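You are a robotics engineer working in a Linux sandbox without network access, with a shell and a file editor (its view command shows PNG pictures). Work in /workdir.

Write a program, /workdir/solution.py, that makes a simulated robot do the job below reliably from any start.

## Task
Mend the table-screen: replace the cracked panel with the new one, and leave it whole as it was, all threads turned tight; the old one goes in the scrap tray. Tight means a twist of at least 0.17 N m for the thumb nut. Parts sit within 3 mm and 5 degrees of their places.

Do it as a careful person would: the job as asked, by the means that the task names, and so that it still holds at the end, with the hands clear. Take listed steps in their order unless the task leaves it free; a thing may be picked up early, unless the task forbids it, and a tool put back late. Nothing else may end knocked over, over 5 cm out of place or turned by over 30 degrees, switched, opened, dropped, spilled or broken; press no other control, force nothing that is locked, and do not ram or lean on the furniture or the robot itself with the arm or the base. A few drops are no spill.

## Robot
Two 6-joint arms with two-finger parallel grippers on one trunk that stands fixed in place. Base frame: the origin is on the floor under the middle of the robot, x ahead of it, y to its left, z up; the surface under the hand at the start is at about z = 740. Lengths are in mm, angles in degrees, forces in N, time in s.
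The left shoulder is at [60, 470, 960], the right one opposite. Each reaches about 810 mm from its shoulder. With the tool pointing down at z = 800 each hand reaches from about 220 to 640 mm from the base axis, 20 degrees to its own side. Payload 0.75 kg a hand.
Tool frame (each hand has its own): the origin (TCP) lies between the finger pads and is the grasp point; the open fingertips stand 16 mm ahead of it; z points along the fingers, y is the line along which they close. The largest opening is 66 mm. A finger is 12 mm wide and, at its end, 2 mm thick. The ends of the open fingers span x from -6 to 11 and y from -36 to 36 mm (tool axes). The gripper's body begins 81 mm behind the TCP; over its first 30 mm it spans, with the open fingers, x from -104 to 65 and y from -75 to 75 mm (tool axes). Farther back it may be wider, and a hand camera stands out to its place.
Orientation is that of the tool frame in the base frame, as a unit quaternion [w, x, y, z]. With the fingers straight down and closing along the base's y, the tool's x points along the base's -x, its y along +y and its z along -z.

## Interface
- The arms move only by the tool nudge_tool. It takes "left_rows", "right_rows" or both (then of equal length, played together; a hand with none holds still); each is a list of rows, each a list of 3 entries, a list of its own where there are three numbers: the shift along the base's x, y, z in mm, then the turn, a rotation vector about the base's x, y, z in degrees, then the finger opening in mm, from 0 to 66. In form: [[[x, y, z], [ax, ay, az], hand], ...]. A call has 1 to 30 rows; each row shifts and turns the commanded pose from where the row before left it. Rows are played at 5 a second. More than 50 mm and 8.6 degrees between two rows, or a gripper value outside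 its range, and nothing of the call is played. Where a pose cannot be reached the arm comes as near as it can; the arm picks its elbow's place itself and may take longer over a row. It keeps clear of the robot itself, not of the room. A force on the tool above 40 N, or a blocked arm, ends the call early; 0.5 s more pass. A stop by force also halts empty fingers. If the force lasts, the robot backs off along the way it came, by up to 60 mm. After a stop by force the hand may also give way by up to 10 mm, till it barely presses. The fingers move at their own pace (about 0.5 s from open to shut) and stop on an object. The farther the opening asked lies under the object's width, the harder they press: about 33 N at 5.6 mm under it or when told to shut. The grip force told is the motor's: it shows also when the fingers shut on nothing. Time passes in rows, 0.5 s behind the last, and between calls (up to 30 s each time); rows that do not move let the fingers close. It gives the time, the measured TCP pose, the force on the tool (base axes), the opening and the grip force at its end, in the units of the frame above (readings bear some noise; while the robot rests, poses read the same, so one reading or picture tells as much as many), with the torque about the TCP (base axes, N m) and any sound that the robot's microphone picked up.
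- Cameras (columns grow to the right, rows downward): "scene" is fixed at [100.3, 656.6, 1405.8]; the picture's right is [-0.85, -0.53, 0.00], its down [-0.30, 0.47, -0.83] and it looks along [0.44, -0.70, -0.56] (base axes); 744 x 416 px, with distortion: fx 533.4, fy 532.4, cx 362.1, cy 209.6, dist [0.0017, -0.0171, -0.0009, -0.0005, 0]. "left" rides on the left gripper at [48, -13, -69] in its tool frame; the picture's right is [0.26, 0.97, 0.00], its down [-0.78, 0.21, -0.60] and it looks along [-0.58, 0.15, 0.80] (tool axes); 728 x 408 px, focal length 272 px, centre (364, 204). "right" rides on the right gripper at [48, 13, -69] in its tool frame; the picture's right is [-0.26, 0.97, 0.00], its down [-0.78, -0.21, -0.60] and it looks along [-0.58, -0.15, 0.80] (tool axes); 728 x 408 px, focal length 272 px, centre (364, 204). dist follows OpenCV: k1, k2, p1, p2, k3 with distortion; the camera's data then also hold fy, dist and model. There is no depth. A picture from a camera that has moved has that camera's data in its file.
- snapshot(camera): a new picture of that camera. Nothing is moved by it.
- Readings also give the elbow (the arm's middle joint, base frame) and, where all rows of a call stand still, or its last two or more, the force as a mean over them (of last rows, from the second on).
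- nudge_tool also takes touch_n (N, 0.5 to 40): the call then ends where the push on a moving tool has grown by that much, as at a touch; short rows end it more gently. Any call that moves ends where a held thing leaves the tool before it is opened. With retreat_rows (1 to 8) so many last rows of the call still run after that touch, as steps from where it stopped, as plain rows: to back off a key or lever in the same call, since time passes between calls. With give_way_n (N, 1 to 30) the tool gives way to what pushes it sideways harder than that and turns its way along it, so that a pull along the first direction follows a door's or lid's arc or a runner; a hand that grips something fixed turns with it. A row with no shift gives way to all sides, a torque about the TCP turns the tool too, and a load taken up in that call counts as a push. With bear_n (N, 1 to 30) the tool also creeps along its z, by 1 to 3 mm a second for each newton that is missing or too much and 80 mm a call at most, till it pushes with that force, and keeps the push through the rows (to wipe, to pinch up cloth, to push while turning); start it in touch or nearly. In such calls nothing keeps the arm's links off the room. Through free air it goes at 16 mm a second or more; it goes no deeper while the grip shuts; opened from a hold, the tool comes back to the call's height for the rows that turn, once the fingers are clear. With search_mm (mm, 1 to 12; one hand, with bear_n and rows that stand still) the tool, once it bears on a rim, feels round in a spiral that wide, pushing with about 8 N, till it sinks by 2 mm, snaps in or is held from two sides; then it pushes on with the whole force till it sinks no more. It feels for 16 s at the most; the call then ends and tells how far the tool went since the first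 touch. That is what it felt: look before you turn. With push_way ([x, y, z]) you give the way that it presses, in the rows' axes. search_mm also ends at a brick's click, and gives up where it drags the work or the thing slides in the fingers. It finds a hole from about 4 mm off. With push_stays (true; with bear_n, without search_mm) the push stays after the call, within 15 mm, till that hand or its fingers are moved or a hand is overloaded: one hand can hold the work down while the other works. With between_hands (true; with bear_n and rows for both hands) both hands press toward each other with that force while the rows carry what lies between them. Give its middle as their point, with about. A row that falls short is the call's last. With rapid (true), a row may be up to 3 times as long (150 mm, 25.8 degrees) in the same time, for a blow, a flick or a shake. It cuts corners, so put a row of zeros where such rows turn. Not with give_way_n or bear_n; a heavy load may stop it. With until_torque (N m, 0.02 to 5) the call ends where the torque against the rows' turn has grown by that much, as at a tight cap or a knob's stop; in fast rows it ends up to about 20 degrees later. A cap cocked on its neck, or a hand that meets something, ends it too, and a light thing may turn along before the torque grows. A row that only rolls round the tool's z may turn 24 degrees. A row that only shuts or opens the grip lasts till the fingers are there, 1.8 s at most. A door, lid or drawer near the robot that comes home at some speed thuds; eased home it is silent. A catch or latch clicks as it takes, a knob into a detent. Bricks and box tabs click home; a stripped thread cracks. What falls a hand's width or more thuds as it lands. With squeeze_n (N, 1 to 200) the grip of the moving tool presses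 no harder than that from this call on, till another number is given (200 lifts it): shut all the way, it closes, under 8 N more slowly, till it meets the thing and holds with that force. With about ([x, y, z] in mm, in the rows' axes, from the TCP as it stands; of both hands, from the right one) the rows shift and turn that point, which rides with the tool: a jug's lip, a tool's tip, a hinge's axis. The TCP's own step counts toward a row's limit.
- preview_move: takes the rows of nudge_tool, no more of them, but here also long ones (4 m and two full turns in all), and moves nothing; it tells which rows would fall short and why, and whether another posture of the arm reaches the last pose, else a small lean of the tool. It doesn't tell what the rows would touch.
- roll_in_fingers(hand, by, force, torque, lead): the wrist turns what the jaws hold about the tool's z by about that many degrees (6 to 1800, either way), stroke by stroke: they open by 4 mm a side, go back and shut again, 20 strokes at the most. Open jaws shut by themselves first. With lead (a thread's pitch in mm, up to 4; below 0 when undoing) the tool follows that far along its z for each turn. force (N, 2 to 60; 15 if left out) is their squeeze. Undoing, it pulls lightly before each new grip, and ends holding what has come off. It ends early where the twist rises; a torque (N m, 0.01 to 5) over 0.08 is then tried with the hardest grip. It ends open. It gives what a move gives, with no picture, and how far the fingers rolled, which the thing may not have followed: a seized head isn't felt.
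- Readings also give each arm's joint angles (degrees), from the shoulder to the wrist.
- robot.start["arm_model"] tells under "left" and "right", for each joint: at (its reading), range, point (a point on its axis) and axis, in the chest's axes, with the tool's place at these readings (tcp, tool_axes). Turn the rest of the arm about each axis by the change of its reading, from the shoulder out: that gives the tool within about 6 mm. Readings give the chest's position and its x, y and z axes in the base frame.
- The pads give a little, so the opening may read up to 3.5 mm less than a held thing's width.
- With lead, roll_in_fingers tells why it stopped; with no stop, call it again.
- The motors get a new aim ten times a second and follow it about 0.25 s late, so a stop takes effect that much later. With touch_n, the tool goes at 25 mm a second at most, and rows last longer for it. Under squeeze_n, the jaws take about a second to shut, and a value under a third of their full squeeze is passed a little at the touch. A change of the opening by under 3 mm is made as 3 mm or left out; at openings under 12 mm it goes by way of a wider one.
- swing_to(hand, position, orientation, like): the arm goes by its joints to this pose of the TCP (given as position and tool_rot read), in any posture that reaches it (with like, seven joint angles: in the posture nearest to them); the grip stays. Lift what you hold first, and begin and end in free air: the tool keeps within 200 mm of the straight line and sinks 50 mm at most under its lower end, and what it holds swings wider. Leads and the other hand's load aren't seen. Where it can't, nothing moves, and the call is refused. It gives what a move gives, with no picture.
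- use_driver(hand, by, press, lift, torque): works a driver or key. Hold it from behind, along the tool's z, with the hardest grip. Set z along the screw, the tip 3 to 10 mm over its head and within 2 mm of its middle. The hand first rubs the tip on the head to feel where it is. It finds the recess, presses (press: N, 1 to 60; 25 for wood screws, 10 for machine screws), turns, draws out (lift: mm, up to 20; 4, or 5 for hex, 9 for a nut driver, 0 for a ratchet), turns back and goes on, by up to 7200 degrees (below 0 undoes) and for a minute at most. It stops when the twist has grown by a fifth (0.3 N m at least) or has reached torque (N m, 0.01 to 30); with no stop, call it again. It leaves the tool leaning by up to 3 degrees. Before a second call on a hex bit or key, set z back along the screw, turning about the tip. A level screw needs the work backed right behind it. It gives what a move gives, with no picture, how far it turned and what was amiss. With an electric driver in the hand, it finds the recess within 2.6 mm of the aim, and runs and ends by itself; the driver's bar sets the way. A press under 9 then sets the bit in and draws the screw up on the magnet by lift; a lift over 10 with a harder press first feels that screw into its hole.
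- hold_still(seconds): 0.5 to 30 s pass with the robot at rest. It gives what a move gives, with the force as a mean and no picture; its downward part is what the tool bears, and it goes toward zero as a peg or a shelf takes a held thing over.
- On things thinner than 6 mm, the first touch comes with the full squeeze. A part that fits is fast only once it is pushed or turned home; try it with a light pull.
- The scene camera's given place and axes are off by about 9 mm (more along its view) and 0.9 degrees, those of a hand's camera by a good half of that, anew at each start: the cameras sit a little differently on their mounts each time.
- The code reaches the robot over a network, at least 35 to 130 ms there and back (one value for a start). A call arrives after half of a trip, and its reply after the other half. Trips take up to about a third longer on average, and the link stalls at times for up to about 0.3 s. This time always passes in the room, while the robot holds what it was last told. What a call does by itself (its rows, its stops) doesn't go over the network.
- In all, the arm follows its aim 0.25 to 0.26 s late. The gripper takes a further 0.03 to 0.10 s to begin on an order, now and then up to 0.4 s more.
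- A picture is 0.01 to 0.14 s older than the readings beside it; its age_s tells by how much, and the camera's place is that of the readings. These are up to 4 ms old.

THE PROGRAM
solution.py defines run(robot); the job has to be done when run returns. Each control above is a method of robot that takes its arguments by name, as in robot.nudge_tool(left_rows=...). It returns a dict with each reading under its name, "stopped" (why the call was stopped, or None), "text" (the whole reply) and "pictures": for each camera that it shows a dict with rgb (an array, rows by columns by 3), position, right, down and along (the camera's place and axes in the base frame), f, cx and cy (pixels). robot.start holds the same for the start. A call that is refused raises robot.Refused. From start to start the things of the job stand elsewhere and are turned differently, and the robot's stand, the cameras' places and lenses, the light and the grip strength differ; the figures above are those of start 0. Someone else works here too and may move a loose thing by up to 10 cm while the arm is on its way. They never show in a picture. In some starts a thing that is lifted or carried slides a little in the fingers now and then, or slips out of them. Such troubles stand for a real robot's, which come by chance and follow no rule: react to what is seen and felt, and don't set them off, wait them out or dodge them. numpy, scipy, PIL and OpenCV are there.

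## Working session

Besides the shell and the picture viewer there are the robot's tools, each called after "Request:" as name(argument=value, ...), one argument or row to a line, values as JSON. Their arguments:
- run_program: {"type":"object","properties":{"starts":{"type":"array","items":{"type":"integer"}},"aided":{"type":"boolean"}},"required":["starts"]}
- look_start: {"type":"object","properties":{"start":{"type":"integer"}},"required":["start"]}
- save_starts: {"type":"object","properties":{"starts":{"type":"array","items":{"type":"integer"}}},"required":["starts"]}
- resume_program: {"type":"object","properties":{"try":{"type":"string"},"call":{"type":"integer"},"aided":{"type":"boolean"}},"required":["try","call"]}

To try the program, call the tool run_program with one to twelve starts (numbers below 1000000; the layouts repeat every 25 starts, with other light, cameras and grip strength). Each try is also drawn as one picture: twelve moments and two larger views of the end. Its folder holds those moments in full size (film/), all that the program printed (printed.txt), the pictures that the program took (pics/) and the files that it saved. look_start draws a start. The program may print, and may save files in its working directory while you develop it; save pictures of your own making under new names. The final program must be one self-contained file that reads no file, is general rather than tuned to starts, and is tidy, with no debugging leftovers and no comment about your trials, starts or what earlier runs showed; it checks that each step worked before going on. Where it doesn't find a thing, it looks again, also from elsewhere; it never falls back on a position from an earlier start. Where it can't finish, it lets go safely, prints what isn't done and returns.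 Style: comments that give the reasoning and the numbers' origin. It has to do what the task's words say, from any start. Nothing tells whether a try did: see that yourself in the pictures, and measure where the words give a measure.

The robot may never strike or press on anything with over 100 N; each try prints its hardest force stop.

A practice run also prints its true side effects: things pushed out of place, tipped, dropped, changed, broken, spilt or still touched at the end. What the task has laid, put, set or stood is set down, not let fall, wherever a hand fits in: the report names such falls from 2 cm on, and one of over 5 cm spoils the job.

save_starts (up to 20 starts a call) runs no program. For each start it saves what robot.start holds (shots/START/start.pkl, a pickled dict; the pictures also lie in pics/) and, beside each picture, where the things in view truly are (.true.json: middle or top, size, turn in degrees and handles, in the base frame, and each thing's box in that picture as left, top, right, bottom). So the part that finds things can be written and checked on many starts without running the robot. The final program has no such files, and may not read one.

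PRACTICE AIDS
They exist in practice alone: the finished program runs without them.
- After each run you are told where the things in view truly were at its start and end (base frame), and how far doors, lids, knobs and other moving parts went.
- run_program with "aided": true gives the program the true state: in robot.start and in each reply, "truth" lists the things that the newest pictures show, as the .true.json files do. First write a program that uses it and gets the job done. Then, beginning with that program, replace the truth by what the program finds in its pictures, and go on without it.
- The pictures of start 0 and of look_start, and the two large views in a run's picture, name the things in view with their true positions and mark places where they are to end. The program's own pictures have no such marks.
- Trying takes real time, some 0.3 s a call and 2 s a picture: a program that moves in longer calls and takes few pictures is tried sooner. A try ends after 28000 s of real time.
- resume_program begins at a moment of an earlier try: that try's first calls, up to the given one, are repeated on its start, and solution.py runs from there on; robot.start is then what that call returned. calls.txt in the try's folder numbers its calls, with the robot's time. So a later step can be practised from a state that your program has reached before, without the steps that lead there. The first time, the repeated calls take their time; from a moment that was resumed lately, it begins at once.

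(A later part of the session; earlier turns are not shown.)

```bash
cd /workdir; cat src/e_scene.py
```

```text
# ---------------------------------------------------------------------------------------------
# What is where: one Kalman filter over both arms' errors and the poses of all things
# ---------------------------------------------------------------------------------------------
# How far the joints' readings are off (the wrist's most), and what a constant offset leaves
# unexplained at the tool from one posture to the next. Both were measured with the cameras.
OFFSET_DOUBT = [1.5, 1.2, 1.5, 3.5, 3.0, 3.5]
SLACK_DOUBT = [0.3, 0.3, 0.25, 0.9, 0.9, 0.9]
# Things that are in place show 0.7 to 1.0 of their outline, misplaced ones under 0.5. A nut on the
# table may show less, as its shadow has its colour, but nothing else there could pass for it.
SURE, SURE_OF_NUT = 0.6, 0.45


def on_table(shift, yaw):
    """Doubt about a thing that stands upright on the table."""
    return [0.1, 0.1, yaw, shift, shift, 0.3]


class Thing:
    """A rigid thing. Its pose is kept in the frame of what bears it: table, hand or stand."""

    def __init__(self, name, shape, rest=None, yaws=range(0, 180, 9)):
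        self.name, self.shape = name, shape
        self.rest = np.eye(4) if rest is None else rest  # its pose on the table, but for place and turn
        self.yaws = yaws                                 # the turns that look different
        corners = np.concatenate([prism.corners for prism in shape])
        self.middle = (corners.min(0) + corners.max(0)) / 2
        self.breadth = np.ptp(corners, axis=0)[:2].min() / 2
        self.parent, self.pose = None, None

    def world(self):
        return self.pose if self.parent is None else self.parent.world() @ self.pose

    def placed(self):
        return self.pose is not None and (not isinstance(self.parent, Thing) or self.parent.placed())

    def root(self):
        """The thing that rests on the table or in a hand and bears this one, or this one itself."""
        return self.parent.root() if isinstance(self.parent, Thing) else self

    def edge_on(self, arm):
        """If this is a plate, and the arm's camera is within 12 degrees of its plane."""
        sight = (inv(self.world()) @ arm.world() @ arm.camera.mount)[:3, 3] - self.middle
        return self.breadth < 5 and abs(sight[0]) < 0.2 * norm(sight)

    def rides_on(self, other):
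        return other in (self, self.parent) or (isinstance(self.parent, Thing) and self.parent.rides_on(other))


class Scene:
    def __init__(self, robot, arms, things):
        self.robot, self.arms, self.things = robot, arms, things
        self.slot = {arm: 12 * k for k, arm in enumerate(arms)}
        self.slot.update({thing: 12 * len(arms) + 6 * k for k, thing in enumerate(things)})
        self.cov = np.diag(np.square((OFFSET_DOUBT + SLACK_DOUBT) * len(arms) + [1.0] * 6 * len(things)))
        self.random = np.random.default_rng(0)
        self.cells = np.stack(np.meshgrid(np.arange(150, 700, 10.0), np.arange(-700, 800, 10.0), TABLE,
                                          indexing="ij"), -1)[:, :, 0]
        self.bare = np.zeros(self.cells.shape[:2], np.float32)  # where bare table has been seen

    def group(self, thing):
        """The thing, and all that rides on it."""
        return [thing] + [other for other in self.things if other is not thing and other.rides_on(thing)]

    def put(self, thing, parent, where, doubt):
        """Start a thing's pose anew, in its parent's frame."""
        block = slice(self.slot[thing], self.slot[thing] + 6)
        self.cov[block], self.cov[:, block] = 0, 0
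        thing.parent, thing.pose = parent, where
        self.loosen(thing, doubt)

    def hand_over(self, thing, parent, doubt):
        where = thing.world()
        self.put(thing, parent, where if parent is None else inv(parent.world()) @ where, doubt)

    def loosen(self, thing, doubt, frame=None):
        """A thing may have moved by about so much, in its own axes or in those of this frame."""
        block = slice(self.slot[thing], self.slot[thing] + 6)
        axes = np.eye(6) if frame is None else carry(inv(thing.world()) @ frame)
        self.cov[block, block] += axes @ np.diag(np.square(doubt)) @ axes.T

    def unsettle(self, thing, shift, spin):
        """A thing may have slid by about so much: on the table, or else between the finger pads."""
        if thing.parent in self.arms and thing.world()[2, 3] > TABLE + 8:
            self.loosen(thing, [spin / 5, spin, spin / 5, shift, shift / 8, shift], thing.parent.world())
        else:
            self.loosen(thing, on_table(shift, spin), pose(thing.world()[:3, 3]))

    def age(self):
        """The farther an arm has moved, the less its last picture says about its slack."""
        for arm in self.arms:
            kept = np.exp(-arm.travel / 40)
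            block = slice(self.slot[arm] + 6, self.slot[arm] + 12)
            self.cov[block] *= kept
            self.cov[:, block] *= kept
            self.cov[block, block] += (1 - kept ** 2) * np.diag(np.square(SLACK_DOUBT))
            arm.slack = twisted(np.eye(4), kept * between(np.eye(4), arm.slack))
            arm.travel = 0.0

    def sway(self, frame):
        """The twist (base frame) of an arm's tool or a thing for each entry of the state."""
        if frame is None:
            return np.zeros((6, len(self.cov)))
        at, where = self.slot[frame], frame.world()
        if isinstance(frame, Thing):
            out = self.sway(frame.parent)
            out[:, at:at + 6] = carry(where)
        else:
            out = self.sway(None)
            tool, slopes = frame.forward(frame.q + frame.offsets)
            out[:, at:at + 6] = carry(pose(tool[:3, 3])) @ slopes
            out[:, at + 6:at + 12] = carry(where)
        return out

    def state(self):
        return ([(arm.offsets, arm.slack) for arm in self.arms], [thing.pose for thing in self.things])

    def set_state(self, state, change):
        for arm, (offsets, slack) in zip(self.arms, state[0]):
            at = self.slot[arm]
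            arm.offsets, arm.slack = offsets + change[at:at + 6], twisted(slack, change[at + 6:at + 12])
        for thing, where in zip(self.things, state[1]):
            at = self.slot[thing]
            thing.pose = None if where is None else twisted(where, change[at:at + 6])

    def shoot(self, arm):
        picture = self.robot.snapshot(camera=arm.name)["pictures"][arm.name]
        return Shot(arm.camera, picture["rgb"], arm.width)

    def outline(self, arm, shot, things):
        """The outline of these things in the picture, and for each of its points the thing."""
        eye = inv(arm.world() @ arm.camera.mount)
        owners, solids = [], []
        for thing in self.things:
            if thing.placed() and thing.shape[0].paint != NOTHING:
                frame = eye @ thing.world()
                shape, (before, beside, _) = thing.shape, inv(frame)[:3, 3]
                if thing.edge_on(arm):
                    shape = PANEL_FROM_ABOVE if abs(beside) < PANEL_HALF + 20 else shape
                elif thing.breadth < 5 and thing in things and thing.root() is thing:
                    shape = shape + FLOWERS[np.sign(before)]
                owners += [thing] * len(shape)
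                solids += [(prism, frame) for prism in shape]
        wanted = [k for k, thing in enumerate(owners) if thing in things and solids[k][0].trust]
        for other in self.arms:
            if other is not arm:
                solids += [(prism, eye @ other.world()) for prism in gripper_shape(round(other.width))]
        outline = Outline(shot, solids, wanted)
        return outline, np.array([things.index(owners[k]) for k in outline.solid], int)

    def relative(self, arm, thing):
        """The thing's twist as the arm's camera sees it, for each entry of the state."""
        return carry(inv(arm.world() @ arm.camera.mount)) @ (self.sway(thing) - self.sway(arm))

    def seek(self, arm, shot, thing, things, near):
        """The change of state that lays a thing's outline best on its paint, within the doubt."""
        outline, _ = self.outline(arm, shot, [other for other in things if other.rides_on(thing)])
        if len(outline.points) < 5:
            return np.zeros(len(self.cov))
        pick = np.linspace(0, len(outline.points) - 1, min(120, len(outline.points))).astype(int)
        points, normals, paints = outline.points[pick], outline.normals[pick], outline.paint[pick]
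        weight = (outline.sign * outline.weight)[pick] / outline.weight[pick].sum()
        middle = pose(points.mean(0))
        view = carry(inv(middle)) @ self.relative(arm, thing)
        doubt = view @ self.cov @ view.T + 1e-6 * np.eye(6)
        slope = arm.camera.slope(points, normals) @ carry(middle)
        best, spread = np.zeros(6), 1.5 * doubt
        if near:
            # The thing lies on its paint already; just its depth and its turn are still open.
            spread = inv(inv(spread) + np.diag(1 / np.array([8, 8, 8, 12, 12, 30.0]) ** 2))
        for _ in range(6):
            # Candidates are drawn closer and closer round the best, on less and less blur.
            blur = np.sqrt(np.mean(((slope @ spread) * slope).sum(1)))
            if blur < 1.2:
                break
            twists = self.random.multivariate_normal(best, spread, 2500)
            moved = np.einsum("kij,nj->kni", turn(twists[:, :3]), points - middle[:3, 3])
            pixels = arm.camera.pixel(moved + middle[:3, 3] + twists[:, None, 3:])
            score = -0.004 * ((twists @ inv(doubt)) * twists).sum(1)
            width = np.clip(blur / 6, 1.0, 4.0)
            for paint in np.unique(paints):
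                soft, these = cv2.GaussianBlur(shot.paint[paint], (0, 0), width), paints == paint
                at, way = pixels[:, these], (1.5 + width) * normals[these]
                score += (sample(soft, at - way) - sample(soft, at + way)) * shot.free(at, 0) @ weight[these]
            top = twists[np.argsort(-score)[:25]]
            best, spread = top[:3].mean(0), 0.7 * np.cov(top.T) + 0.05 * spread
        return self.cov @ view.T @ np.linalg.solve(doubt, best)

    def refine(self, arm, shot, things, start, change):
        """Draw the outlines onto the picture's edges, beginning with this change of the state.

        Gives a mark, the change, what the picture adds to the knowledge of the state (None if it
        doesn't bear the things out) and the share of each thing's outline that it shows.
        """
        known = inv(self.cov)
        for reach in (6, 4, 2.5, 2, 2):
            self.set_state(start, change)
            outline, owner = self.outline(arm, shot, things)
            if not len(owner):
                return -np.inf, change, None, dict.fromkeys(things, 0.0)
            way, found = shot.find_edges(outline, reach)
            slope = arm.camera.slope(outline.points, outline.normals)
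            rows = np.zeros((len(way), len(change)))
            for k, thing in enumerate(things):
                rows[owner == k] = slope[owner == k] @ self.relative(arm, thing)
            step = np.zeros(len(change))
            for _ in range(3):
                # Edges are found to 0.2 px, but errors of the shapes are common to many points,
                # so each counts as 0.7 px; and points far off the fit count less and less.
                miss = way - rows @ step
                trust = found * outline.weight / 0.7 ** 2 / (1 + (3 * miss / reach) ** 2)
                gained = rows.T @ (rows * trust[:, None])
                step = np.linalg.solve(known + gained, rows.T @ (trust * way) - known @ change)
            change = change + step
        weight = outline.weight
        borne = weight * found * (np.abs(way - rows @ step) < 1.2)
        # Less than about 25 px of outline says too little to call a thing found.
        share = borne.sum() / max(weight.sum(), 5)
        fits = share > (SURE_OF_NUT if all(thing.shape[0].paint == BRASS for thing in things) else SURE)
        for root in {thing.root() for thing in things}:
            own = np.array([thing.root() is root for thing in things])[owner]
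            fits &= borne[own].sum() + 3 > (weight[own].sum() + 3) / 2
            if root.parent is None:
                # A rail that was pushed along its length still fits but for its ends.
                ways = slope[own, 3:] @ (inv(arm.world() @ arm.camera.mount) @ root.world())[:3, :3]
                ways = np.square(ways[:, :2] / norm(ways, axis=1, keepdims=True))
                fits &= (borne[own] @ ways + 1 > (weight[own] @ ways + 1) / 3).all()
        shares = {thing: borne[owner == k].sum() / max(weight[owner == k].sum(), 5) for k, thing in enumerate(things)}
        DEV.setdefault('cands', {})[id(shares)] = share, {thing: weight[owner == k].sum() for k, thing in enumerate(things)}, np.sqrt(change @ known @ change)  # DEV
        return share - 0.002 * change @ known @ change, change, gained if fits else None, shares

    def fit(self, arm, shot, things, near=False):
        """Fit the things' outlines to a picture. If it doesn't bear them out, nothing is changed."""
        self.age()
        start, sought = self.state(), np.zeros(len(self.cov))
        for thing in things:
            if thing.root() is thing:
                sought += self.seek(arm, shot, thing, things, near)
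                self.set_state(start, sought)
        # Paint alone may mislead, so the poses as they were thought to be get their chance too.
        self.mark, change, gained, self.shares = max(
            (self.refine(arm, shot, things, start, change) for change in (sought, 0 * sought)), key=lambda fit: fit[0])
        self.share, self.seen, self.surprise = DEV.pop('cands', {}).get(id(self.shares), (0, self.shares, 0))  # DEV
        if gained is None:
            self.set_state(start, 0 * change)
            return False
        self.set_state(start, change)
        cov = inv(inv(self.cov) + gained)
        self.cov = (cov + cov.T) / 2
        return True

    def look(self, arm, *things):
        """Take a picture and fit these things, with all that rides on them. True if they fit."""
        self.shot = self.shoot(arm)
        return self.fit(arm, self.shot, [other for thing in things for other in self.group(thing)])

    def covered(self, arm, shot, things):
        """The pixels behind the hand's own fingers, the other gripper or one of these things."""
        eye, mask = inv(arm.world() @ arm.camera.mount), shot.mask.copy()
        for prism, frame in self.solids(things, [other for other in self.arms if other is not arm]):
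            points = apply(eye @ frame, np.r_[prism.corners, prism.points])
            points = points[points[:, 2] > 15]
            if len(points) > 2:
                cv2.fillConvexPoly(mask, cv2.convexHull(np.int32(arm.camera.pixel(points))), 1)
        return cv2.dilate(mask, np.ones((5, 5), np.uint8))

    def note_table(self, arm, shot):
        """Enter into the map where the picture shows bare table, and where something else."""
        points = apply(inv(arm.world() @ arm.camera.mount), self.cells)
        pixels = arm.camera.pixel(points)
        seen = shot.free(pixels) & (points[..., 2] > 20) & (norm(points, axis=2) < 650)
        seen &= sample(self.covered(arm, shot, self.things), pixels) == 0
        # The median wipes out specks of paint, which are up to 8 mm wide.
        wood = cv2.medianBlur(np.uint8(255 * shot.paint[WOOD]), 13) / 255
        self.bare[seen] = sample(wood, pixels)[seen]

    def guess(self, arm, shot, thing, places):
        """Try a thing at all these places on the table: where do its paints agree best?

        Gives the pose, the area that agrees (pixels) and the share of it that is in view there.
        """
        eye = inv(arm.world() @ arm.camera.mount)
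        places = places[np.abs(arm.camera.pixel(apply(eye, places)) / arm.camera.size - 0.5).max(1) < 0.6]
        places = places[places[:, 0] > TABLE_FRONT + thing.breadth]
        if not len(places):
            return None, 0.0, 0.0
        before = thing.parent, thing.pose
        thing.parent, thing.pose = None, thing.rest
        group = self.group(thing)
        patches = [(prism.paint, *prism.patches(self.random), frame)
                   for prism, frame in self.solids(group) if prism.trust]
        thing.parent, thing.pose = before
        points = np.concatenate([apply(frame, at) for _, at, _, frame in patches])
        areas = np.concatenate([area @ frame[:3, :3].T for _, _, area, frame in patches])
        paints = np.concatenate([[paint] * len(at) for paint, at, _, _ in patches])
        # A pixel counts for its own paint, and against where it has none of the group's paints.
        alien = 1 - np.max([shot.paint[paint] for paint in set(paints)], 0)
        free = 1 - self.covered(arm, shot, [])
        free[[0, -1]], free[:, [0, -1]] = 0, 0
        open_to_it = free * (1 - self.covered(arm, shot, [other for other in self.things if other not in group]))
        maps = np.zeros((OTHER,) + free.shape, np.float32)
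        for paint in set(paints):
            maps[paint] = cv2.GaussianBlur(shot.paint[paint] - alien, (0, 0), 2) * open_to_it
        if points[:, 2].max() < 35:
            # Round a low thing its paint has to end, or else any wide dark patch would do as the tray.
            angles = np.arange(40) * 9 * RAD
            ring = np.c_[np.cos(angles), np.sin(angles), 0 * angles]
            ring *= (np.abs(points).max(0) * 1.2 + 8) / np.abs(ring).max(1, keepdims=True)
            points, paints = np.r_[points, ring], np.r_[paints, [NOTHING] * len(ring)]
            areas = np.r_[areas, np.tile(UP * np.maximum(areas[:, 2], 0).sum() / len(ring), (len(ring), 1))]
            maps[NOTHING] = cv2.GaussianBlur(alien - 1, (0, 0), 2) * free
        origins, best = apply(eye, places), (None, 0.0, 0.0)
        for yaw in thing.yaws:
            axes = eye[:3, :3] @ turn(UP * yaw)
            at = np.float32(origins[:, None] + points @ axes.T)
            size = np.maximum(-(at * (areas @ axes.T)).sum(2), 0) / np.maximum(at[..., 2], 50) ** 3
            column, row = np.int32(np.clip(arm.camera.pixel(at) + 0.5, 0, arm.camera.size - 1)).T
            scores = (maps[paints[:, None], row, column] * size.T).sum(0) * arm.camera.f ** 2
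            k = scores.argmax()
            if scores[k] > best[1]:
                best = (upright(*places[k], yaw) @ thing.rest, scores[k],
                        np.average(free[row[:, k], column[:, k]], weights=size[k] * (paints != NOTHING)))
        return best

    def confirm(self, arm, shot, thing, where):
        """Fit a thing that was guessed to rest there on the table. True if it does."""
        before = thing.parent, thing.pose, self.cov.copy()
        self.put(thing, None, where, [0.01] * 6)
        self.unsettle(thing, 30, 10)
        if self.fit(arm, shot, self.group(thing), near=True):
            return True
        thing.parent, thing.pose, self.cov = before
        return False

    def solids(self, things, arms=()):
        """All prisms of these things and grippers, each with its pose."""
        out = [(prism, thing.world()) for thing in things if thing.placed() for prism in thing.shape]
        return out + [(prism, arm.world()) for arm in arms for prism in gripper_shape(round(arm.width))]


def clearance(moving, fixed, enough=40.0):
    """About the least gap between two sets of solids; below 0 where they meet."""
    least = enough
    if not fixed:
        return least
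    middles = np.array([apply(frame, prism.middle) for prism, frame in fixed])
    radii = np.array([prism.radius for prism, _ in fixed])
    for prism, frame in moving:
        apart = norm(middles - apply(frame, prism.middle), axis=1) - radii - prism.radius
        for k in np.flatnonzero(apart < least):
            other, other_frame = fixed[k]
            relative = inv(other_frame) @ frame
            # One face of the other prism with all corners well beyond it settles the matter.
            if (apply(relative, prism.corners) @ other.normals.T - other.levels).min(0).max() < least:
                least = min(least, other.gap(apply(relative, prism.points)).min(),
                            prism.gap(apply(inv(relative), other.points)).min())
    return least
```

```bash
cd /workdir; cat src/f_work.py; cat dev/harness.py dev/e7.py dev/build.sh
```

```text
# ---------------------------------------------------------------------------------------------
# Looking, travelling, picking and placing
# ---------------------------------------------------------------------------------------------
def eye_pose(camera, target, heading, pitch, distance):
    """The tool's pose that has the target 20 degrees over the picture's middle, clear of the fingers."""
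    sight = turn(UP * heading) @ turn([0, pitch, 0])
    axes = sight @ turn([0, -20, 0]) @ np.array([[0, 0, 1], [1, 0, 0], [0, 1, 0]])
    return pose(target - distance * sight[:, 0], axes) @ inv(camera.mount)


def room(tool, load, obstacles):
    """The least gap round a hand's solids (tool frame) at this pose, the table included, which it may touch."""
    moving = [(prism, tool @ frame) for prism, frame in load]
    lowest = min(apply(frame, prism.corners)[:, 2].min() for prism, frame in moving)
    return min(clearance(moving, obstacles), lowest - TABLE + 2)


def hand(opening):
    return [(prism, np.eye(4)) for prism in gripper_shape(round(opening))]


def table_grid(middle, half, step=10.0):
    """Places on the table round a point, as far as the arms can reach."""
    x, y = np.meshgrid(*(np.arange(m - h, m + h + 1, step) for m, h in zip(middle, half)))
    return np.c_[x.ravel(), y.ravel(), np.full(x.size, TABLE)][x.ravel() < 650]


class Worker:
    """The two arms among the things."""

    def __init__(self, robot, things):
        self.arms = [Arm(robot, "left"), Arm(robot, "right")]
        self.scene = Scene(robot, self.arms, things)

    def other(self, arm):
        return self.arms[arm is self.arms[0]]

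    def held(self, arm):
        return next((thing for thing in self.scene.things if thing.parent is arm), None)

    def by_nearness(self, point):
        return sorted(self.arms, key=lambda arm: norm(arm.shoulder - point))

    # -- travelling --

    def load(self, arm):
        things = [thing for thing in self.scene.things if thing.rides_on(arm)]
        to_tool = inv(arm.world())
        return hand(arm.width) + [(prism, to_tool @ frame) for prism, frame in self.scene.solids(things)]

    def obstacles(self, arm, *but):
        things = [thing for thing in self.scene.things if not any(map(thing.rides_on, (arm, *but)))]
        return self.scene.solids(things, [self.other(arm)]) + [(PLATFORM, np.eye(4))]

    @staticmethod
    def home(arm):
        """High up on the arm's own side, out of the other arm's way."""
        return pose((240, 330 * arm.side, 1080), DOWN)

    @staticmethod
    def raised(arm, tool, by):
        """The pose so much higher, drawn toward the shoulder as far as the reach demands."""
        tool = shifted(tool, UP * by)
        for _ in range(20):
            if arm.stretch(tool) > REACH:
                inward = (arm.shoulder - tool[:3, 3]) * [1, 1, 0]
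                tool = shifted(tool, 10 * inward / norm(inward))
        return tool

    def route(self, arm, goal):
        """A path to the goal that keeps 25 mm from everything (less only over its ends), or None."""
        here, load, obstacles = arm.world(), self.load(arm), self.obstacles(arm)
        ends = [(tool[:3, 3], room(tool, load, obstacles) - 3) for tool in (here, goal)]

        def clear(q):
            tool = arm.tool_at(q)
            need = min(25, *(gap + 0.15 * norm((tool[:3, 3] - place) * [1, 1, 0.1]) for place, gap in ends))
            return room(tool, load, obstacles) >= need

        def exits(tool):
            """Ways out of a tight spot: up, or first toward the robot, or first back along the fingers."""
            starts = [[], [shifted(tool, (-50, 0, 0))], [tool @ pose(-UP * 50)]]
            ways = [start + [self.raised(arm, (start or [tool])[0], by)] * (by > 0)
                    for start in starts for by in (0, 60, 170)]
            ways = [[arm.posture(stop) for stop in way] for way in ways]
            return [way for way in ways if all(q is not None for q in way)]

        def length(stops):
            return sum(15 + norm((b - a) * [1, 1, 1, 0.3, 0.3, 0.1]) for a, b in zip([arm.q] + stops, stops))

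        end = arm.posture(goal)
        if end is None:
            return None
        ways = [out + middle + over[::-1] + [end] for out in exits(here) for over in exits(goal)
                for middle in ([], [arm.posture(self.home(arm))])]
        legs = {}
        for stops in sorted(ways, key=length):
            path = [arm.q]
            for start, stop in zip([arm.q] + stops, stops):
                key = (*start, *stop)
                if key not in legs:
                    leg = arm.joint_path(start, stop)
                    free = all(clear(q) and clear((q + last) / 2) for q, last in zip(leg, [start] + leg))
                    legs[key] = leg if free else None
                if legs[key] is None:
                    break
                path += legs[key]
            else:
                return path[1:]
        return None

    def travel(self, arm, goal):
        path = self.route(arm, goal)
        if path is None:
            raise Trouble(f"the {arm.name} arm has no free way to {np.round(goal[:3, 3])}")
        arm.follow(path)

    def retire(self, arm):
        if norm(between(arm.world(), self.home(arm))) > 30:
            self.travel(arm, self.home(arm))

    # -- looking --

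    def face(self, arm, target, heading=0.0, pitch=52.0, distance=340.0, keep_out=(), thing=None):
        """Take the hand to where it sees the target as nearly like this as it can. False if nowhere.

        If the target is a thing, no other one may hide it.
        """
        load, obstacles = self.load(arm), self.obstacles(arm) + list(keep_out)
        others = self.scene.solids([other for other in self.scene.things
                                    if thing and not other.rides_on(thing) and other.shape[0].paint != NOTHING])
        changes = product((0, 15, -15, 30, -30, 50, -50, 75, -75), (0, 10, -10, 22), (0, 50, -50, 110))
        for change in sorted(changes, key=lambda c: norm(np.divide(c, (25, 12, 60)))):
            tool = eye_pose(arm.camera, target, *np.add((heading, pitch, distance), change))
            eye = inv(tool @ arm.camera.mount)
            rays = apply(eye, target + 15 * np.r_[np.eye(3), -np.eye(3)[:2]])
            if (arm.stretch(tool) < REACH and room(tool, load, obstacles) > 35
                    and first_hit([(prism, eye @ frame) for prism, frame in others], rays)[0].min() > 0.92
                    and arm.posture(tool) is not None):
                path = self.route(arm, tool)
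                if path is not None:
                    arm.follow(path)
                    return True
        return False

    @staticmethod
    def good_side(thing):
        """The heading from which to look at a thing: a thin plate shows best from 45 degrees."""
        return wrap(yaw_of(thing.world()) + 45, 90) if thing.breadth < 5 else 0.0

    def spot(self, arm, thing, near=None):
        """Seek a thing on the table from where the hand is. Gives its likely place and if it is sure."""
        shot = self.scene.shoot(arm)
        places = table_grid((420, 0), (220, 650), 14) if near is None else table_grid(near[:2], (140, 140))
        where, area, shown = self.scene.guess(arm, shot, thing, places)
        if area < 60:
            return None, False
        found = shown > 0.85 and self.scene.confirm(arm, shot, thing, where)
        if found:
            self.scene.note_table(arm, shot)
        return apply(thing.world() if found else where, thing.middle), found

    def search(self, thing):
        """Find a thing on the table: where it is thought to be, and else along the whole table."""
        hint, aims = None, []
        if thing.placed():
            hint, heading = apply(thing.world(), thing.middle), self.good_side(thing)
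            aims = [(hint, wrap(heading + more, 135)) for more in (0, 45, -45)]
        aims += [(np.array([400, y, TABLE + 50]), 0) for y in (0, 250, -250, 450, -450)]
        for count, (target, heading) in enumerate(aims):
            arms = sorted(self.by_nearness(target), key=lambda arm: self.held(arm) is not None)
            near = hint if count == 0 else None
            # What is glimpsed at a picture's border, or edge-on, is then looked at squarely.
            for _ in range(3):
                arm = next((arm for arm in arms if self.make_way(arm)
                            and self.face(arm, target, heading, thing=None if near is None else thing)), None)
                if arm is None:
                    break
                near, found = self.spot(arm, thing, near)
                if found and norm(near - target) < 90 and not thing.edge_on(arm):
                    return arm
                heading = self.good_side(thing) if found else wrap(heading + 40, 135)
                if near is None:
                    break
                target = near
        raise Trouble(f"the {thing.name} is nowhere to be seen")

    def make_way(self, arm):
        """Send the other arm home, if it is free to go."""
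        if self.held(self.other(arm)) is None:
            self.retire(self.other(arm))
        return True

    def see(self, arm, *things):
        """Look at these things and at all that they stand on. Raises Trouble if they aren't there."""
        roots = list(dict.fromkeys(thing.root() for thing in things))
        if self.scene.look(arm, *roots):
            return
        for root in roots:
            self.scene.unsettle(root, 8, 6)
        if not self.scene.look(arm, *roots):
            raise Trouble(f"the {' or the '.join(root.name for root in roots)} isn't seen where it should be")

    def locate(self, arm, thing, distance=300.0):
        """Make sure of where a thing is, with this arm if it can, as someone may have moved it."""
        root = thing.root()
        self.make_way(arm)
        if root.placed():
            self.scene.unsettle(root, 3, 2)
            if (self.face(arm, apply(root.world(), root.middle), self.good_side(root), distance=distance, thing=root)
                    and self.scene.look(arm, root)):
                self.scene.note_table(arm, self.scene.shot)
                return
        self.search(root)
        self.make_way(arm)

    # -- picking and placing --

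    def reach_round(self, arm, thing, grip, opening, heights):
        """Bring the open fingers down round a thing, looking at it from each of these heights."""
        self.make_way(arm)
        arm.grip(opening)
        for count, height in enumerate(heights):
            goal = thing.world() @ grip @ pose(-UP * height)
            if count == 0:
                self.travel(arm, goal)
            else:
                arm.line(goal, 60)
            self.scene.unsettle(thing.root(), 2, 1)
            self.see(arm, thing)
        arm.line(thing.world() @ grip, 40)
        arm.settle(thing.world() @ grip, 1.0)

    def clasp(self, arm, thing, width, force=200):
        """Shut the fingers on a thing, which reads up to 3.5 mm thinner than it is."""
        arm.grip(0, force)
        if not width - 4.5 < arm.width < width + 2:
            raise Trouble(f"the fingers shut to {arm.width} mm on the {thing.name}")

    def take(self, arm, thing, grip):
        """From now on, reckon the pose of a thing in the fingers from the hand's."""
        self.scene.hand_over(thing, arm, [1, 1, 1, 1, 1, 1])
        # The pads centre the thing between them and turn it square to themselves.
        twist = turn_of(thing.pose[:3, :3] @ grip[:3, :3]) * [0, 1, 0]
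        thing.pose = pose(apply(thing.pose, grip[:3, 3]) * [1, 0, 1], turn(twist)) @ inv(grip)

    def bring(self, arm, where):
        """The tool's pose that has the held thing there."""
        return where @ inv(self.held(arm).pose)

    def rise(self, arm, by, speed=80.0):
        arm.line(shifted(arm.world(), UP * by), speed, learn=self.held(arm) is None)

    @staticmethod
    def back_off(arm, by):
        arm.line(arm.world() @ pose(-UP * by), 80)

    def bare_gap(self):
        """For each cell of the table's map, the way to the nearest one that isn't known to be bare."""
        return 10 * cv2.distanceTransform(np.uint8(self.scene.bare > 0.5), cv2.DIST_L2, 5) - 5

    def on_bare(self, gaps, points):
        cell = (points[..., :2] - self.scene.cells[0, 0, :2]) / 10
        return map_coordinates(gaps, np.moveaxis(cell, -1, 0), order=1)


# ---- development harness ----
import pickle, time, os, sys
np.set_printoptions(precision=2,suppress=True,linewidth=220)
class Rec:
    def __init__(s,robot,n=0): s.r=robot; s.start=robot.start; s.Refused=robot.Refused; s.n=n; s.time=robot.start.get('time',0); s.truth=robot.start.get('truth')
    def __getattr__(s,name):
        if name.startswith('_') or name=='r': raise AttributeError(name)
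        def call(**k):
            s.n+=1; r=getattr(s.r,name)(**k); s.time=r.get('time',s.time); s.last=r
            if r.get('truth'): s.truth=r['truth']
            CALLS.append((s.n,name,{a:b for a,b in k.items()},{a:b for a,b in r.items() if a not in('pictures','text','truth')},[l for l in r['text'].split('\n') if not l.startswith(('left','right','time:','chest'))]))
            return r
        return call
    def __getstate__(s): return dict(n=s.n,time=s.time)
    def __setstate__(s,d): s.__dict__.update(d)
AB={'left thumb nut':'nutL','right thumb nut':'nutR','cracked panel':'old','new panel':'new','scrap tray':'tray'}
CALLS=[]; LAGS=[]; DEV={}
def log(*a):
    with open('log.txt','a') as f: print(f"[{DEV['rec'].n} {DEV['rec'].time:.0f}s]",*a,file=f)
def short(M): return f"({M[0,3]:.1f},{M[1,3]:.1f},{M[2,3]:.1f}|{' '.join('%.1f'%v for v in turn_of(M[:3,:3]))})"
def truth(name):
    t=DEV['rec'].truth or []; t=t if isinstance(t,list) else t['things']
    return [(x['centre'],x.get('yaw'),x.get('tilt')) for x in t if x['name']==name and 'centre' in x]
def overlay(scene,arm,shot,things,text=''):
    im=np.uint8(shot.rgb).copy(); o,own=scene.outline(arm,shot,things)
    if len(own):
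        way,found=shot.find_edges(o,2)
        for p,w,f in zip(o.pixels,way,found): cv2.circle(im,tuple(np.int32(p*16)),14,(0,0,255) if f and abs(w)<1.2 else (255,0,0),-1,cv2.LINE_AA,4)
    cv2.putText(im,text,(4,400),0,.42,(255,255,0),1,cv2.LINE_AA); return im
_fit=Scene.fit
def fit_logged(self,arm,shot,things,*a,**k):
    n=DEV['rec'].n; DEV['k']=DEV.get('k',0)+1; tag=f"{n:04d}_{DEV['k']%100:02d}{arm.name[0]}"
    if DEV.get('dump',True):
        keep=self.__dict__.pop('shot',None)
        pickle.dump((self,self.arms.index(arm),[self.things.index(t) for t in things],cv2.imencode('.png',np.uint8(shot.rgb))[1]),open(f'L{tag}.pkl','wb'))
        self.shot=keep
    t=time.process_time(); sh=_fit(self,arm,shot,things,*a,**k)
    txt=('%.2f ' if sh else 'FAIL %.2f ')%self.share+' '.join(f"{AB.get(t.name,t.name)}:{v:.2f}/{self.seen[t]:.0f}" for t,v in self.shares.items() if self.seen[t]>0)
    if DEV.get('verbose',True): log('  fit',arm.name[0],txt,f's{self.surprise:.1f}',*[f'{AB.get(t.name,t.name)}{short(t.pose)}' for t in things if not isinstance(t.parent,Thing)])
    cv2.imwrite(f'L{tag}.jpg',overlay(self,arm,shot,things,tag+' '+txt)[...,::-1],[1,88]); return sh
Scene.fit=fit_logged
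_follow=Arm.follow
def follow_logged(self,path,*a,**k):
    _follow(self,path,*a,**k)
    if DEV.get('moves'): log('  move',self.name[0],len(path),'miss',between(self.tool_at(path[-1]),self.world()))
Arm.follow=follow_logged
def finish(): pickle.dump((CALLS,LAGS),open('calls.pkl','wb'))
def checkpoint(obj,name):
    sc=getattr(obj,'scene',obj); keep=sc.__dict__.pop('shot',None)
    pickle.dump(obj,open(f'ck_{name}.pkl','wb')); sc.shot=keep; log('CHECKPOINT',name)
def restore(robot,path):
    class U(pickle.Unpickler):
        def find_class(s,m,n): return globals()[n] if n in globals() and not m.startswith(('numpy','scipy','builtins')) else super().find_class(m,n)
    obj=U(open(path,'rb')).load(); rec=getattr(obj,'scene',obj).robot
    if robot is not None: rec.r=robot; rec.start=robot.start; rec.Refused=robot.Refused; rec.truth=robot.start.get('truth')
    DEV['rec']=rec; return obj
def register():
    import types
    m=sys.modules['solmod']=types.ModuleType('solmod')
    for n,c in list(globals().items()):
        if isinstance(c,type) and c.__module__==__name__: c.__module__='solmod'; setattr(m,n,c)
def run(robot):
    register()
    try: exp(robot)
    except Exception as e:
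        import traceback; log(traceback.format_exc()); print('CRASH',repr(e)[:150])
    finally: finish()

def report(job,*names):
    log('EST',*[f"{t.name}{short(t.world())}" for t in job.scene.things if t.placed() and t.name in names])
def report(job):
    log('EST',*[f"{AB.get(t.name,t.name)}{short(t.world())}" for t in job.scene.things if t.placed() and t.parent is None and t.name not in('leaflet','holder')])
STOP=open('/workdir/dev/stop.txt').read().split()
def begin(robot):
    if robot.start.get('time',0)>0:
        job=restore(robot,open('/workdir/dev/resume.txt').read().strip())
    else:
        robot=DEV['rec']=Rec(robot); job=Job(robot); job.calibrate()
    return job
def exp(robot):
    job=begin(robot); troubles=0
    for k in range(60):
        try:
            step=job.next_step()
            if step is None: print('done'); break
            if step[0].__name__ in STOP and k>0: break
            checkpoint(job,f"{DEV['rec'].n}"); log('STEP',step[0].__name__,*[getattr(a,'name','') for a in step[1:]])
            step[0](*step[1:])
        except (Trouble,robot.Refused) as e:
            log('TROUBLE',e); print('TROUBLE',e); troubles+=1; checkpoint(job,f"{DEV['rec'].n}t")
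            if troubles>4: break
            job.recover()
    for arm in job.arms:
        if not STOP: job.retire(arm)
    report(job)
#!/bin/bash
# dev build: library + harness + experiment
cd /workdir; cat src/*.py dev/harness.py $1 > solution.py; python3 -m py_compile solution.py
```

```bash
cd /workdir; sed -n 1,370p src/g_job.py
```

```text
# ---------------------------------------------------------------------------------------------
# The job
# ---------------------------------------------------------------------------------------------
FINGERTIP = np.array([3.5, 0, TIP])  # the middle of the shut fingers' ends
NUT_GRIP = pose((0, 0, TIP + 3.5), DOWN)  # fingertips just under the nut's twelve-sided head
NUT_WIDE, RAIL_WIDE, POST_WIDE, PANEL_WIDE = 25.0, 24.0, 21.5, 6.0
NUT_OPEN, RAIL_OPEN, PANEL_OPEN = 36, 44, 30
NUT_FREE = 158.0  # six turns of 1 mm over the rail the nut leaves the thread
STROKE = 168.0    # the last joint turns this far either way
# The twist read at a tight nut: the task's 0.17 N m, 0.04 for the wrist's own friction, 0.04 for the
# hand's weight on the nut, and a margin. The fingers only slip round the nut at about 0.55.
TIGHT = 0.32


def edge_grips(height, offsets, leans):
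    """Grips across an upright plate with the fingertips at this height, the most upright first.

    The hand leans within the plate's plane, which gives it up to 100 mm more reach. Its camera
    is kept on the upper side.
    """
    choices = sorted(product(offsets, leans, (1, -1)), key=lambda c: 1.5 * c[0] + c[1])
    return [pose((0, side * offset, height), turn([-side * lean, 0, 0]) @ turn(UP * 90 * side) @ DOWN)
            @ pose(-FINGERTIP) for offset, lean, side in choices]


RAIL_GRIPS = edge_grips(3.5, (0,), (0, 10, 20, 30))
POST_GRIPS = edge_grips(95, (79,), (50, 60, 70))
PANEL_GRIPS = edge_grips(PANEL_HIGH - 25, (0, 15, 30), (0, 10, 20, 30))
PANEL_OUT = POST_TOP - BASE_TOP  # the panel is out of its grooves when it has risen so far
RAIL_OUT = STUD_TOP - POST_TOP   # and the rail off the studs
HALF_TURN = upright(0, 0, 0, 180)


class Job(Worker):
    def __init__(self, robot):
        self.stand = Thing("screen", stand_shape(), yaws=range(-81, 90, 9))
        self.rail = Thing("rail", rail_shape())
        self.nuts = [Thing(f"{side} thumb nut", nut_shape(), yaws=[0]) for side in ("left", "right")]
        self.old = Thing("cracked panel", panel_shape())
        self.new = Thing("new panel", panel_shape(), pose(UP * HOLDER_FLOOR), range(0, 180, 6))
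        self.holder = Thing("holder", holder_shape())
        self.tray = Thing("scrap tray", tray_shape())
        self.leaflet = Thing("leaflet", leaflet_shape())
        super().__init__(robot, [self.stand, self.rail, *self.nuts, self.old, self.new,
                                 self.holder, self.tray, self.leaflet])
        self.seats = {self.rail: pose(UP * POST_TOP), self.old: pose(UP * BASE_TOP), self.new: pose(UP * BASE_TOP),
                      self.nuts[0]: pose((0, STUD_Y, RAIL_TOP)), self.nuts[1]: pose((0, -STUD_Y, RAIL_TOP))}
        for thing in (self.rail, self.old, *self.nuts):
            self.scene.put(thing, self.stand, self.seats[thing], [0.1, 0.1, 0.1, 0.3, 0.3, 0.15])
        self.scene.put(self.holder, self.new, np.eye(4), [0.01] * 6)
        self.screen_home, self.tight = None, set()
        self.surveyed = self.shaken = self.scrapped = False

    # -- survey --

    def calibrate(self):
        """Find each camera's true mount from its own fingers, seen wide and half open."""
        start = self.scene.robot.start
        for arm in self.arms:
            shots = [(start["pictures"][arm.name]["rgb"], arm.width)]
            arm.swing(arm.posture(self.home(arm)))
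            for opening in (24, 50):
                arm.grip(opening)
                shots.append((self.scene.robot.snapshot(camera=arm.name)["pictures"][arm.name]["rgb"], arm.width))
            arm.grip(66)
            arm.camera.calibrate(shots)

    def survey(self):
        scene, stand = self.scene, self.stand
        first = self.search(stand)
        scene.put(self.leaflet, None, stand.world(), [0.01] * 6)
        # Each arm sees the screen from two sides, which tells how far its joints' readings are off.
        # These pictures also show the bare table before the screen, and where to seek the rest.
        hints = {self.tray: (0, None), self.new: (0, None)}
        for arm in (first, self.other(first)):
            for aim, heading, pitch in (((-90, 0, 40), -80 * arm.side, 50), (stand.middle, 0, 70)):
                self.make_way(arm)
                if self.face(arm, apply(stand.world(), aim), heading, pitch, 360) and scene.look(arm, stand):
                    scene.note_table(arm, scene.shot)
                    for thing, (best, _) in hints.items():
                        where, area, shown = scene.guess(arm, scene.shot, thing, table_grid((420, 0), (220, 650), 16))
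                        if area * shown > best:
                            hints[thing] = area * shown, where
        self.screen_home = stand.world()
        scene.put(self.leaflet, None, self.screen_home, [0.01] * 6)
        for thing, (_, where) in hints.items():
            thing.pose = where
            self.search(thing)
        # Wherever the screen stands, there is table.
        scene.bare[stand.shape[0].gap(apply(inv(stand.world()), scene.cells + UP * 10)) < 25] = 1
        self.surveyed = True

    def search(self, thing):
        """Where someone else has moved the screen, that is its place from now on."""
        before = thing.pose
        arm = super().search(thing)
        if thing is self.stand and self.surveyed:
            self.screen_home = thing.world() @ inv(before) @ self.screen_home
        return arm

    # -- reach --

    def strain(self):
        """How far the arms have to stretch at most, for the nuts and the panels' ways out and in."""
        top = self.stand.world() @ pose(UP * (POST_TOP + 14))
        arms = [self.by_nearness(thing.world()[:3, 3])[0] for thing in (self.tray, self.holder)]
        return max([min(arm.stretch(top @ grip) for grip in PANEL_GRIPS) for arm in arms]
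                   + [self.nut_arm(nut).stretch(self.over_stud(nut)) for nut in self.nuts])

    def parking_plan(self):
        """Places for the parts that are still to come off or are in a hand, or None.

        Where room is scarce, the long rail has to have the first pick.
        """
        hands = {}
        for thing in (*self.nuts, self.rail):
            if thing.parent in self.arms:
                hands[thing] = thing.parent, inv(thing.pose) if thing is self.rail else NUT_GRIP
            elif thing.parent is self.old.parent is self.stand:
                hands[thing] = self.rail_hand() if thing is self.rail else (self.nut_arm(thing), NUT_GRIP)
        for order in (list(hands), list(hands)[::-1]):
            plan, taken = {}, []
            for thing in order:
                arm, grip = hands[thing]
                where = plan[thing] = self.parking(arm, thing, grip, taken)
                if where is None:
                    break
                taken += [(prism, where) for prism in thing.shape]
                taken += [(prism, where @ grip) for prism in gripper_shape(RAIL_OPEN) if prism.middle[2] > 0]
            else:
                return plan
        return None

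    def choose(self, thing, grips, places, opening, arms=None, but=()):
        """The first arm and grip that can have a thing at all these poses, with room for the hand."""
        for arm in arms or self.by_nearness(places[0][:3, 3]):
            obstacles = self.scene.solids([other for other in self.scene.things
                                           if not any(map(other.rides_on, (thing, *but, *self.arms)))])
            for spare, grip in product((25, 0), grips):
                tools = [place @ grip for place in places]
                if (all(arm.stretch(tool) < REACH - spare for tool in tools)
                        and all(arm.posture(tool) is not None for tool in tools)
                        and all(room(tool, hand(opening), obstacles) > 2 for tool in tools)):
                    return arm, grip
        raise Trouble(f"no grip on the {thing.name} is within reach")

    def place_for_screen(self, suits):
        """The nearest place on the table to which the screen can slide and at which it suits."""
        stand, here, gaps = self.stand, self.stand.world(), self.bare_gap()
        others = self.scene.solids([thing for thing in self.scene.things
                                    if not thing.rides_on(stand) and thing is not self.leaflet])
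        places = [shifted(self.leaflet.world(), shift) for shift in product(range(-160, 21, 10), range(-100, 101, 10), [0])]
        try:
            for where in [here] + sorted(places, key=lambda where: norm((where - here)[:3, 3])):
                stand.pose = where
                way = [(stand.shape[2], shifted(where, part * (here - where)[:3, 3])) for part in (0, 0.25, 0.5, 0.75)]
                if suits() and (where is here or (self.on_bare(gaps, apply(where, [(-30, 0, 0)]))[0] > 10
                                                  and clearance(way, others, 6) >= 6)):
                    return where
        finally:
            stand.pose = here
        raise Trouble("there is no place where the arms reach all of the screen")

    def slide_screen(self, where, arms):
        """Take the screen by a post and slide it to this place. The hand keeps hold of it."""
        stand = self.stand
        for arm in arms:
            with suppress(Trouble):
                own_side = [grip for grip in POST_GRIPS if grip[1, 3] * arm.side > 0]
                _, grip = self.choose(stand, own_side, [stand.world(), where], RAIL_OPEN, [arm])
                break
        else:
            raise Trouble("no post of the screen is within reach")
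        self.locate(arm, stand)
        self.reach_round(arm, stand, grip, RAIL_OPEN, (50,))
        self.clasp(arm, stand, POST_WIDE)
        self.take(arm, stand, grip)
        beyond = np.zeros(3)
        for _ in range(4):
            # Only the place and the turn about the vertical are changed, so the base stays flat.
            here = stand.world()
            slide = upright(*where[:2, 3], 0, yaw_of(where)) @ inv(upright(*here[:2, 3], 0, yaw_of(here)))
            way = (where - here)[:3, 3] * [1, 1, 0]
            if norm(way) < 5 and abs(yaw_of(slide)) < 5:
                break
            # The screen's drag holds the soft arm back, so it is aimed beyond, by what was missed so far.
            beyond += way * min(0.7, (8 if beyond.any() else 4) / max(norm(way), 1))
            arm.line(shifted(slide @ arm.world(), beyond), 30, learn=False)
            self.scene.loosen(stand, on_table(1, 2))
            self.see(arm, stand)
            log('slid', short(stand.world()), 'to', short(where))
        arm.relax()
        return arm

    def move_screen(self, where):
        self.leave(self.slide_screen(where, self.by_nearness(self.tray.world()[:3, 3])))

    def draw_near(self):
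        """Bring the screen to where the arms reach all of it, and have room to park its parts."""
        self.move_screen(self.place_for_screen(lambda: self.strain() < REACH - 8 and self.parking_plan() is not None))

    def leave(self, arm):
        """Let go of a thing that stands on the table, back off and see that it stands there."""
        thing = self.held(arm)
        where = thing.world()
        arm.relax()
        arm.grip(RAIL_OPEN)
        self.scene.put(thing, None, upright(*where[:2, 3], TABLE, yaw_of(where)), on_table(3, 2))
        self.back_off(arm, 50)
        self.see(arm, thing)

    def parking(self, arm, thing, grip, taken):
        """The best pose on bare table at which this hand can set a thing down, or None."""
        scene, gaps = self.scene, self.bare_gap()
        # Beyond the tray the table may end, and a wooden floor looks just like it.
        x, y = scene.cells[..., 0], scene.cells[..., 1]
        places = scene.cells[(gaps > 15) & (x < self.leaflet.world()[0, 3] + 30)
                             & (y > self.tray.world()[1, 3]) & (y < self.holder.world()[1, 3] + 170)]
        others = [other for other in scene.things if other is not thing and other.parent not in self.arms]
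        obstacles = scene.solids(others) + taken + [(PLATFORM, np.eye(4))]
        outline = np.concatenate([prism.points[::12] for prism in thing.shape] + [apply(grip, [(3, 25, TIP), (3, -25, TIP)])])
        palm = np.array(list(product(np.linspace(-104, 65, 6), np.linspace(-75, 75, 6), [-81])))
        options = []
        for yaw in (0, 90, 180, -90) if thing is self.rail else range(0, 360, 45):
            # All places are first judged at once, by a few points of the thing and the hand.
            turned = upright(0, 0, 0, yaw)
            wrist = apply(turned @ grip, (0, 0, -arm.hand_length)) + UP * 60
            edge = self.on_bare(gaps, places[:, None] + apply(turned, outline)).min(1)
            fit = np.flatnonzero((edge > 6) & (norm(places + wrist - arm.shoulder, axis=1) < REACH - 10))
            points = places[fit, None] + apply(turned, np.r_[outline, apply(grip, palm)])
            free = np.min([prism.gap(apply(inv(frame), points)).min(1) for prism, frame in obstacles], 0)
            # A good place is near, has room, isn't hidden behind the screen nor right at the shoulder.
            cost = (norm(places[fit] - thing.world()[:3, 3], axis=1)
                    + 8 * np.maximum(20 - edge[fit], 0) + 8 * np.maximum(25 - free, 0)
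                    + 300 * (places[fit, 0] > self.stand.world()[0, 3])
                    + 2 * np.maximum(300 - norm((places[fit] - arm.shoulder)[:, :2], axis=1), 0))
            options += [(cost[k], *places[fit[k]], yaw) for k in np.flatnonzero(free > 10)]
        for _, *place in sorted(options):
            where = upright(*place)
            solids = [(prism, where) for prism in thing.shape] + [(prism, where @ grip) for prism in gripper_shape(RAIL_OPEN)]
            if clearance(solids, obstacles, 10) >= 10 and arm.posture(where @ grip) is not None:
                return where
        return None

    def park(self, arm):
        thing = self.held(arm)
        if thing in self.nuts:
            thing.pose = pose(thing.pose[:3, 3], inv(NUT_GRIP)[:3, :3])  # a round thing has no turn of its own
        plan = self.parking_plan()
        if plan is None:
            raise Trouble(f"there is no bare place for the {thing.name}")
        where = plan[thing]
        log('park at', short(where))
        self.travel(arm, shifted(self.bring(arm, where), UP * 45))
        arm.line(shifted(self.bring(arm, where), UP * (12 if thing in self.nuts else 20)), 60)
        touched = arm.touch_down(self.bring(arm, where), 10)
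        log('touch at', short(thing.world()))
        # It may have slid in the fingers, by as much as they overlap it, and so touch that much sooner.
        if not touched or thing.world()[2, 3] > TABLE + (10 if thing in self.nuts else 22):
            self.scene.bare[norm(self.scene.cells - where[:3, 3], axis=2) < 60] = 0
            self.rise(arm, 55)
            raise Trouble(f"there is no bare table under the {thing.name}")
        self.leave(arm)

    # -- nuts --

    def nut_pose(self, arm, nut):
        """The grip on a nut with the hand turned as it is."""
        return upright(*nut.world()[:3, 3], yaw_of(arm.world() @ pose(axes=DOWN))) @ NUT_GRIP

    def nut_height(self, nut):
        return (inv(self.stand.world()) @ nut.world())[2, 3]

    def over_stud(self, nut):
        """The hand's pose with the nut 12 mm over the tip of its stud."""
        return self.stand.world() @ shifted(self.seats[nut], UP * 25) @ NUT_GRIP

    def nut_arm(self, nut):
        return min(self.arms, key=lambda arm: arm.stretch(self.over_stud(nut)))

    def wind_back(self, arm, nut, way):
        """Open, turn the hand back for a stroke this way round, and centre it on the nut anew."""
        arm.grip(NUT_OPEN)
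        arm.roll(-way * STROKE)
        # Each stroke drags the light screen along by about 1 mm and half a degree.
        self.scene.loosen(self.stand, on_table(2, 2))
        self.scene.loosen(nut, [0, 0, 0, 0.1, 0.1, 1])
        self.see(arm, nut)
        arm.settle(self.nut_pose(arm, nut), 0.9)

    def unscrew(self, nut):
        arm = self.nut_arm(nut)
        way = -arm.spin
        self.locate(arm, nut)
        self.reach_round(arm, nut, NUT_GRIP, NUT_OPEN, (30,))
        for count in range(14):
            self.wind_back(arm, nut, way)
            free = self.nut_height(nut) > NUT_FREE - 1 and count >= 6
            log('stroke', count, '%.2f' % self.nut_height(nut), short(self.stand.pose))
            self.clasp(arm, nut, NUT_WIDE, 200 if self.nut_height(nut) < RAIL_TOP + 0.5 else 12)
            arm.roll(way * STROKE)
            if free:
                break
        else:
            raise Trouble(f"the {nut.name} doesn't come off")
        self.clasp(arm, nut, NUT_WIDE)
        self.scene.put(nut, arm, inv(NUT_GRIP), [1.5, 1.5, 0.01, 1, 1, 1.5])
        self.rise(arm, 19, 30)
        self.see(arm, nut, self.stand)
        return arm

    # -- rail and panels --

    def rail_hand(self):
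        where = self.stand.world() @ self.seats[self.rail]
        return self.choose(self.rail, RAIL_GRIPS, [where, shifted(where, UP * 55)], RAIL_OPEN, but=self.nuts)

    def lift_rail(self):
        rail = self.rail
        arm, grip = self.rail_hand()
        self.locate(arm, rail)
        self.reach_round(arm, rail, grip, RAIL_OPEN, (50,))
        self.clasp(arm, rail, RAIL_WIDE)
        self.take(arm, rail, grip)
        self.rise(arm, 45, 30)
        self.see(arm, rail, self.stand)
        return arm

    def pull_old(self):
        old = self.old
        where = old.world()
        arms = self.by_nearness(self.tray.world()[:3, 3])[:1]
        arm, grip = self.choose(old, PANEL_GRIPS, [where, shifted(where, UP * (PANEL_OUT + 12))], PANEL_OPEN, arms)
        self.locate(arm, self.tray)
        self.locate(arm, old)
        self.reach_round(arm, old, grip, PANEL_OPEN, (50,))
        self.clasp(arm, old, PANEL_WIDE)
        self.take(arm, old, grip)
        self.rise(arm, PANEL_OUT + 12, 40)
        return arm

    def laying(self, arm, low, slope, flip, yaw):
        """The tool's poses for laying the held panel in the tray with the fingers at this slope.

        The panel's far edge is set on the tray's floor. Then the fingers open, its near edge
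        lies on the lower one, and that takes it down and slips out so low over the floor.
        """
        side = self.tray.world() @ upright(0, 0, 0, yaw)
        foot, outward = side @ pose((-71, 0, TRAY_FLOOR + 3)), side[:3, 0]
        tool = self.bring(arm, foot @ pose(axes=turn([0, 90 - slope, 0])) @ flip)
        tips = apply(inv(foot) @ tool, FINGERTIP + np.outer([1, -1], [0, RAIL_OPEN / 2, 0]))
        x, _, z = tips[tips[:, 2].argmin()]
        down = (np.sqrt((PANEL_HIGH - 8) ** 2 - low ** 2) - x) * outward + (low - z) * UP
        # On the way the hand gives up its lean within the panel's plane, so that it gets lower.
        lean = np.degrees(np.arctan(tool[2, 0] / tool[2, 2]))
        steps = [(0, 0, 0), (0.5, 0, 0), (1, 0, 0), (1, 20, 0), (1, 22, 20), (1, 26, 60)]
        return [shifted(tool, down * part + outward * out + UP * up) @ pose(FINGERTIP, turn([0, lean * part, 0]))
                @ pose(-FINGERTIP) for part, out, up in steps]

    def scrap_old(self, arm):
        tray, old = self.tray, self.old
        obstacles = self.obstacles(arm, tray) + [(prism, tray.world()) for prism in tray.shape[1:]]
        for manner in product(range(18, 50, 6), range(35, 71, 5), (np.eye(4), HALF_TURN), (90, -90)):
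            way = self.laying(arm, *manner)
            hover = shifted(way[0], UP * 50)
            if all(room(tool, hand(RAIL_OPEN), obstacles) > 6 for tool in way) and arm.smooth([hover] + way):
                path = self.route(arm, hover)
                if path is not None:
                    break
        else:
```

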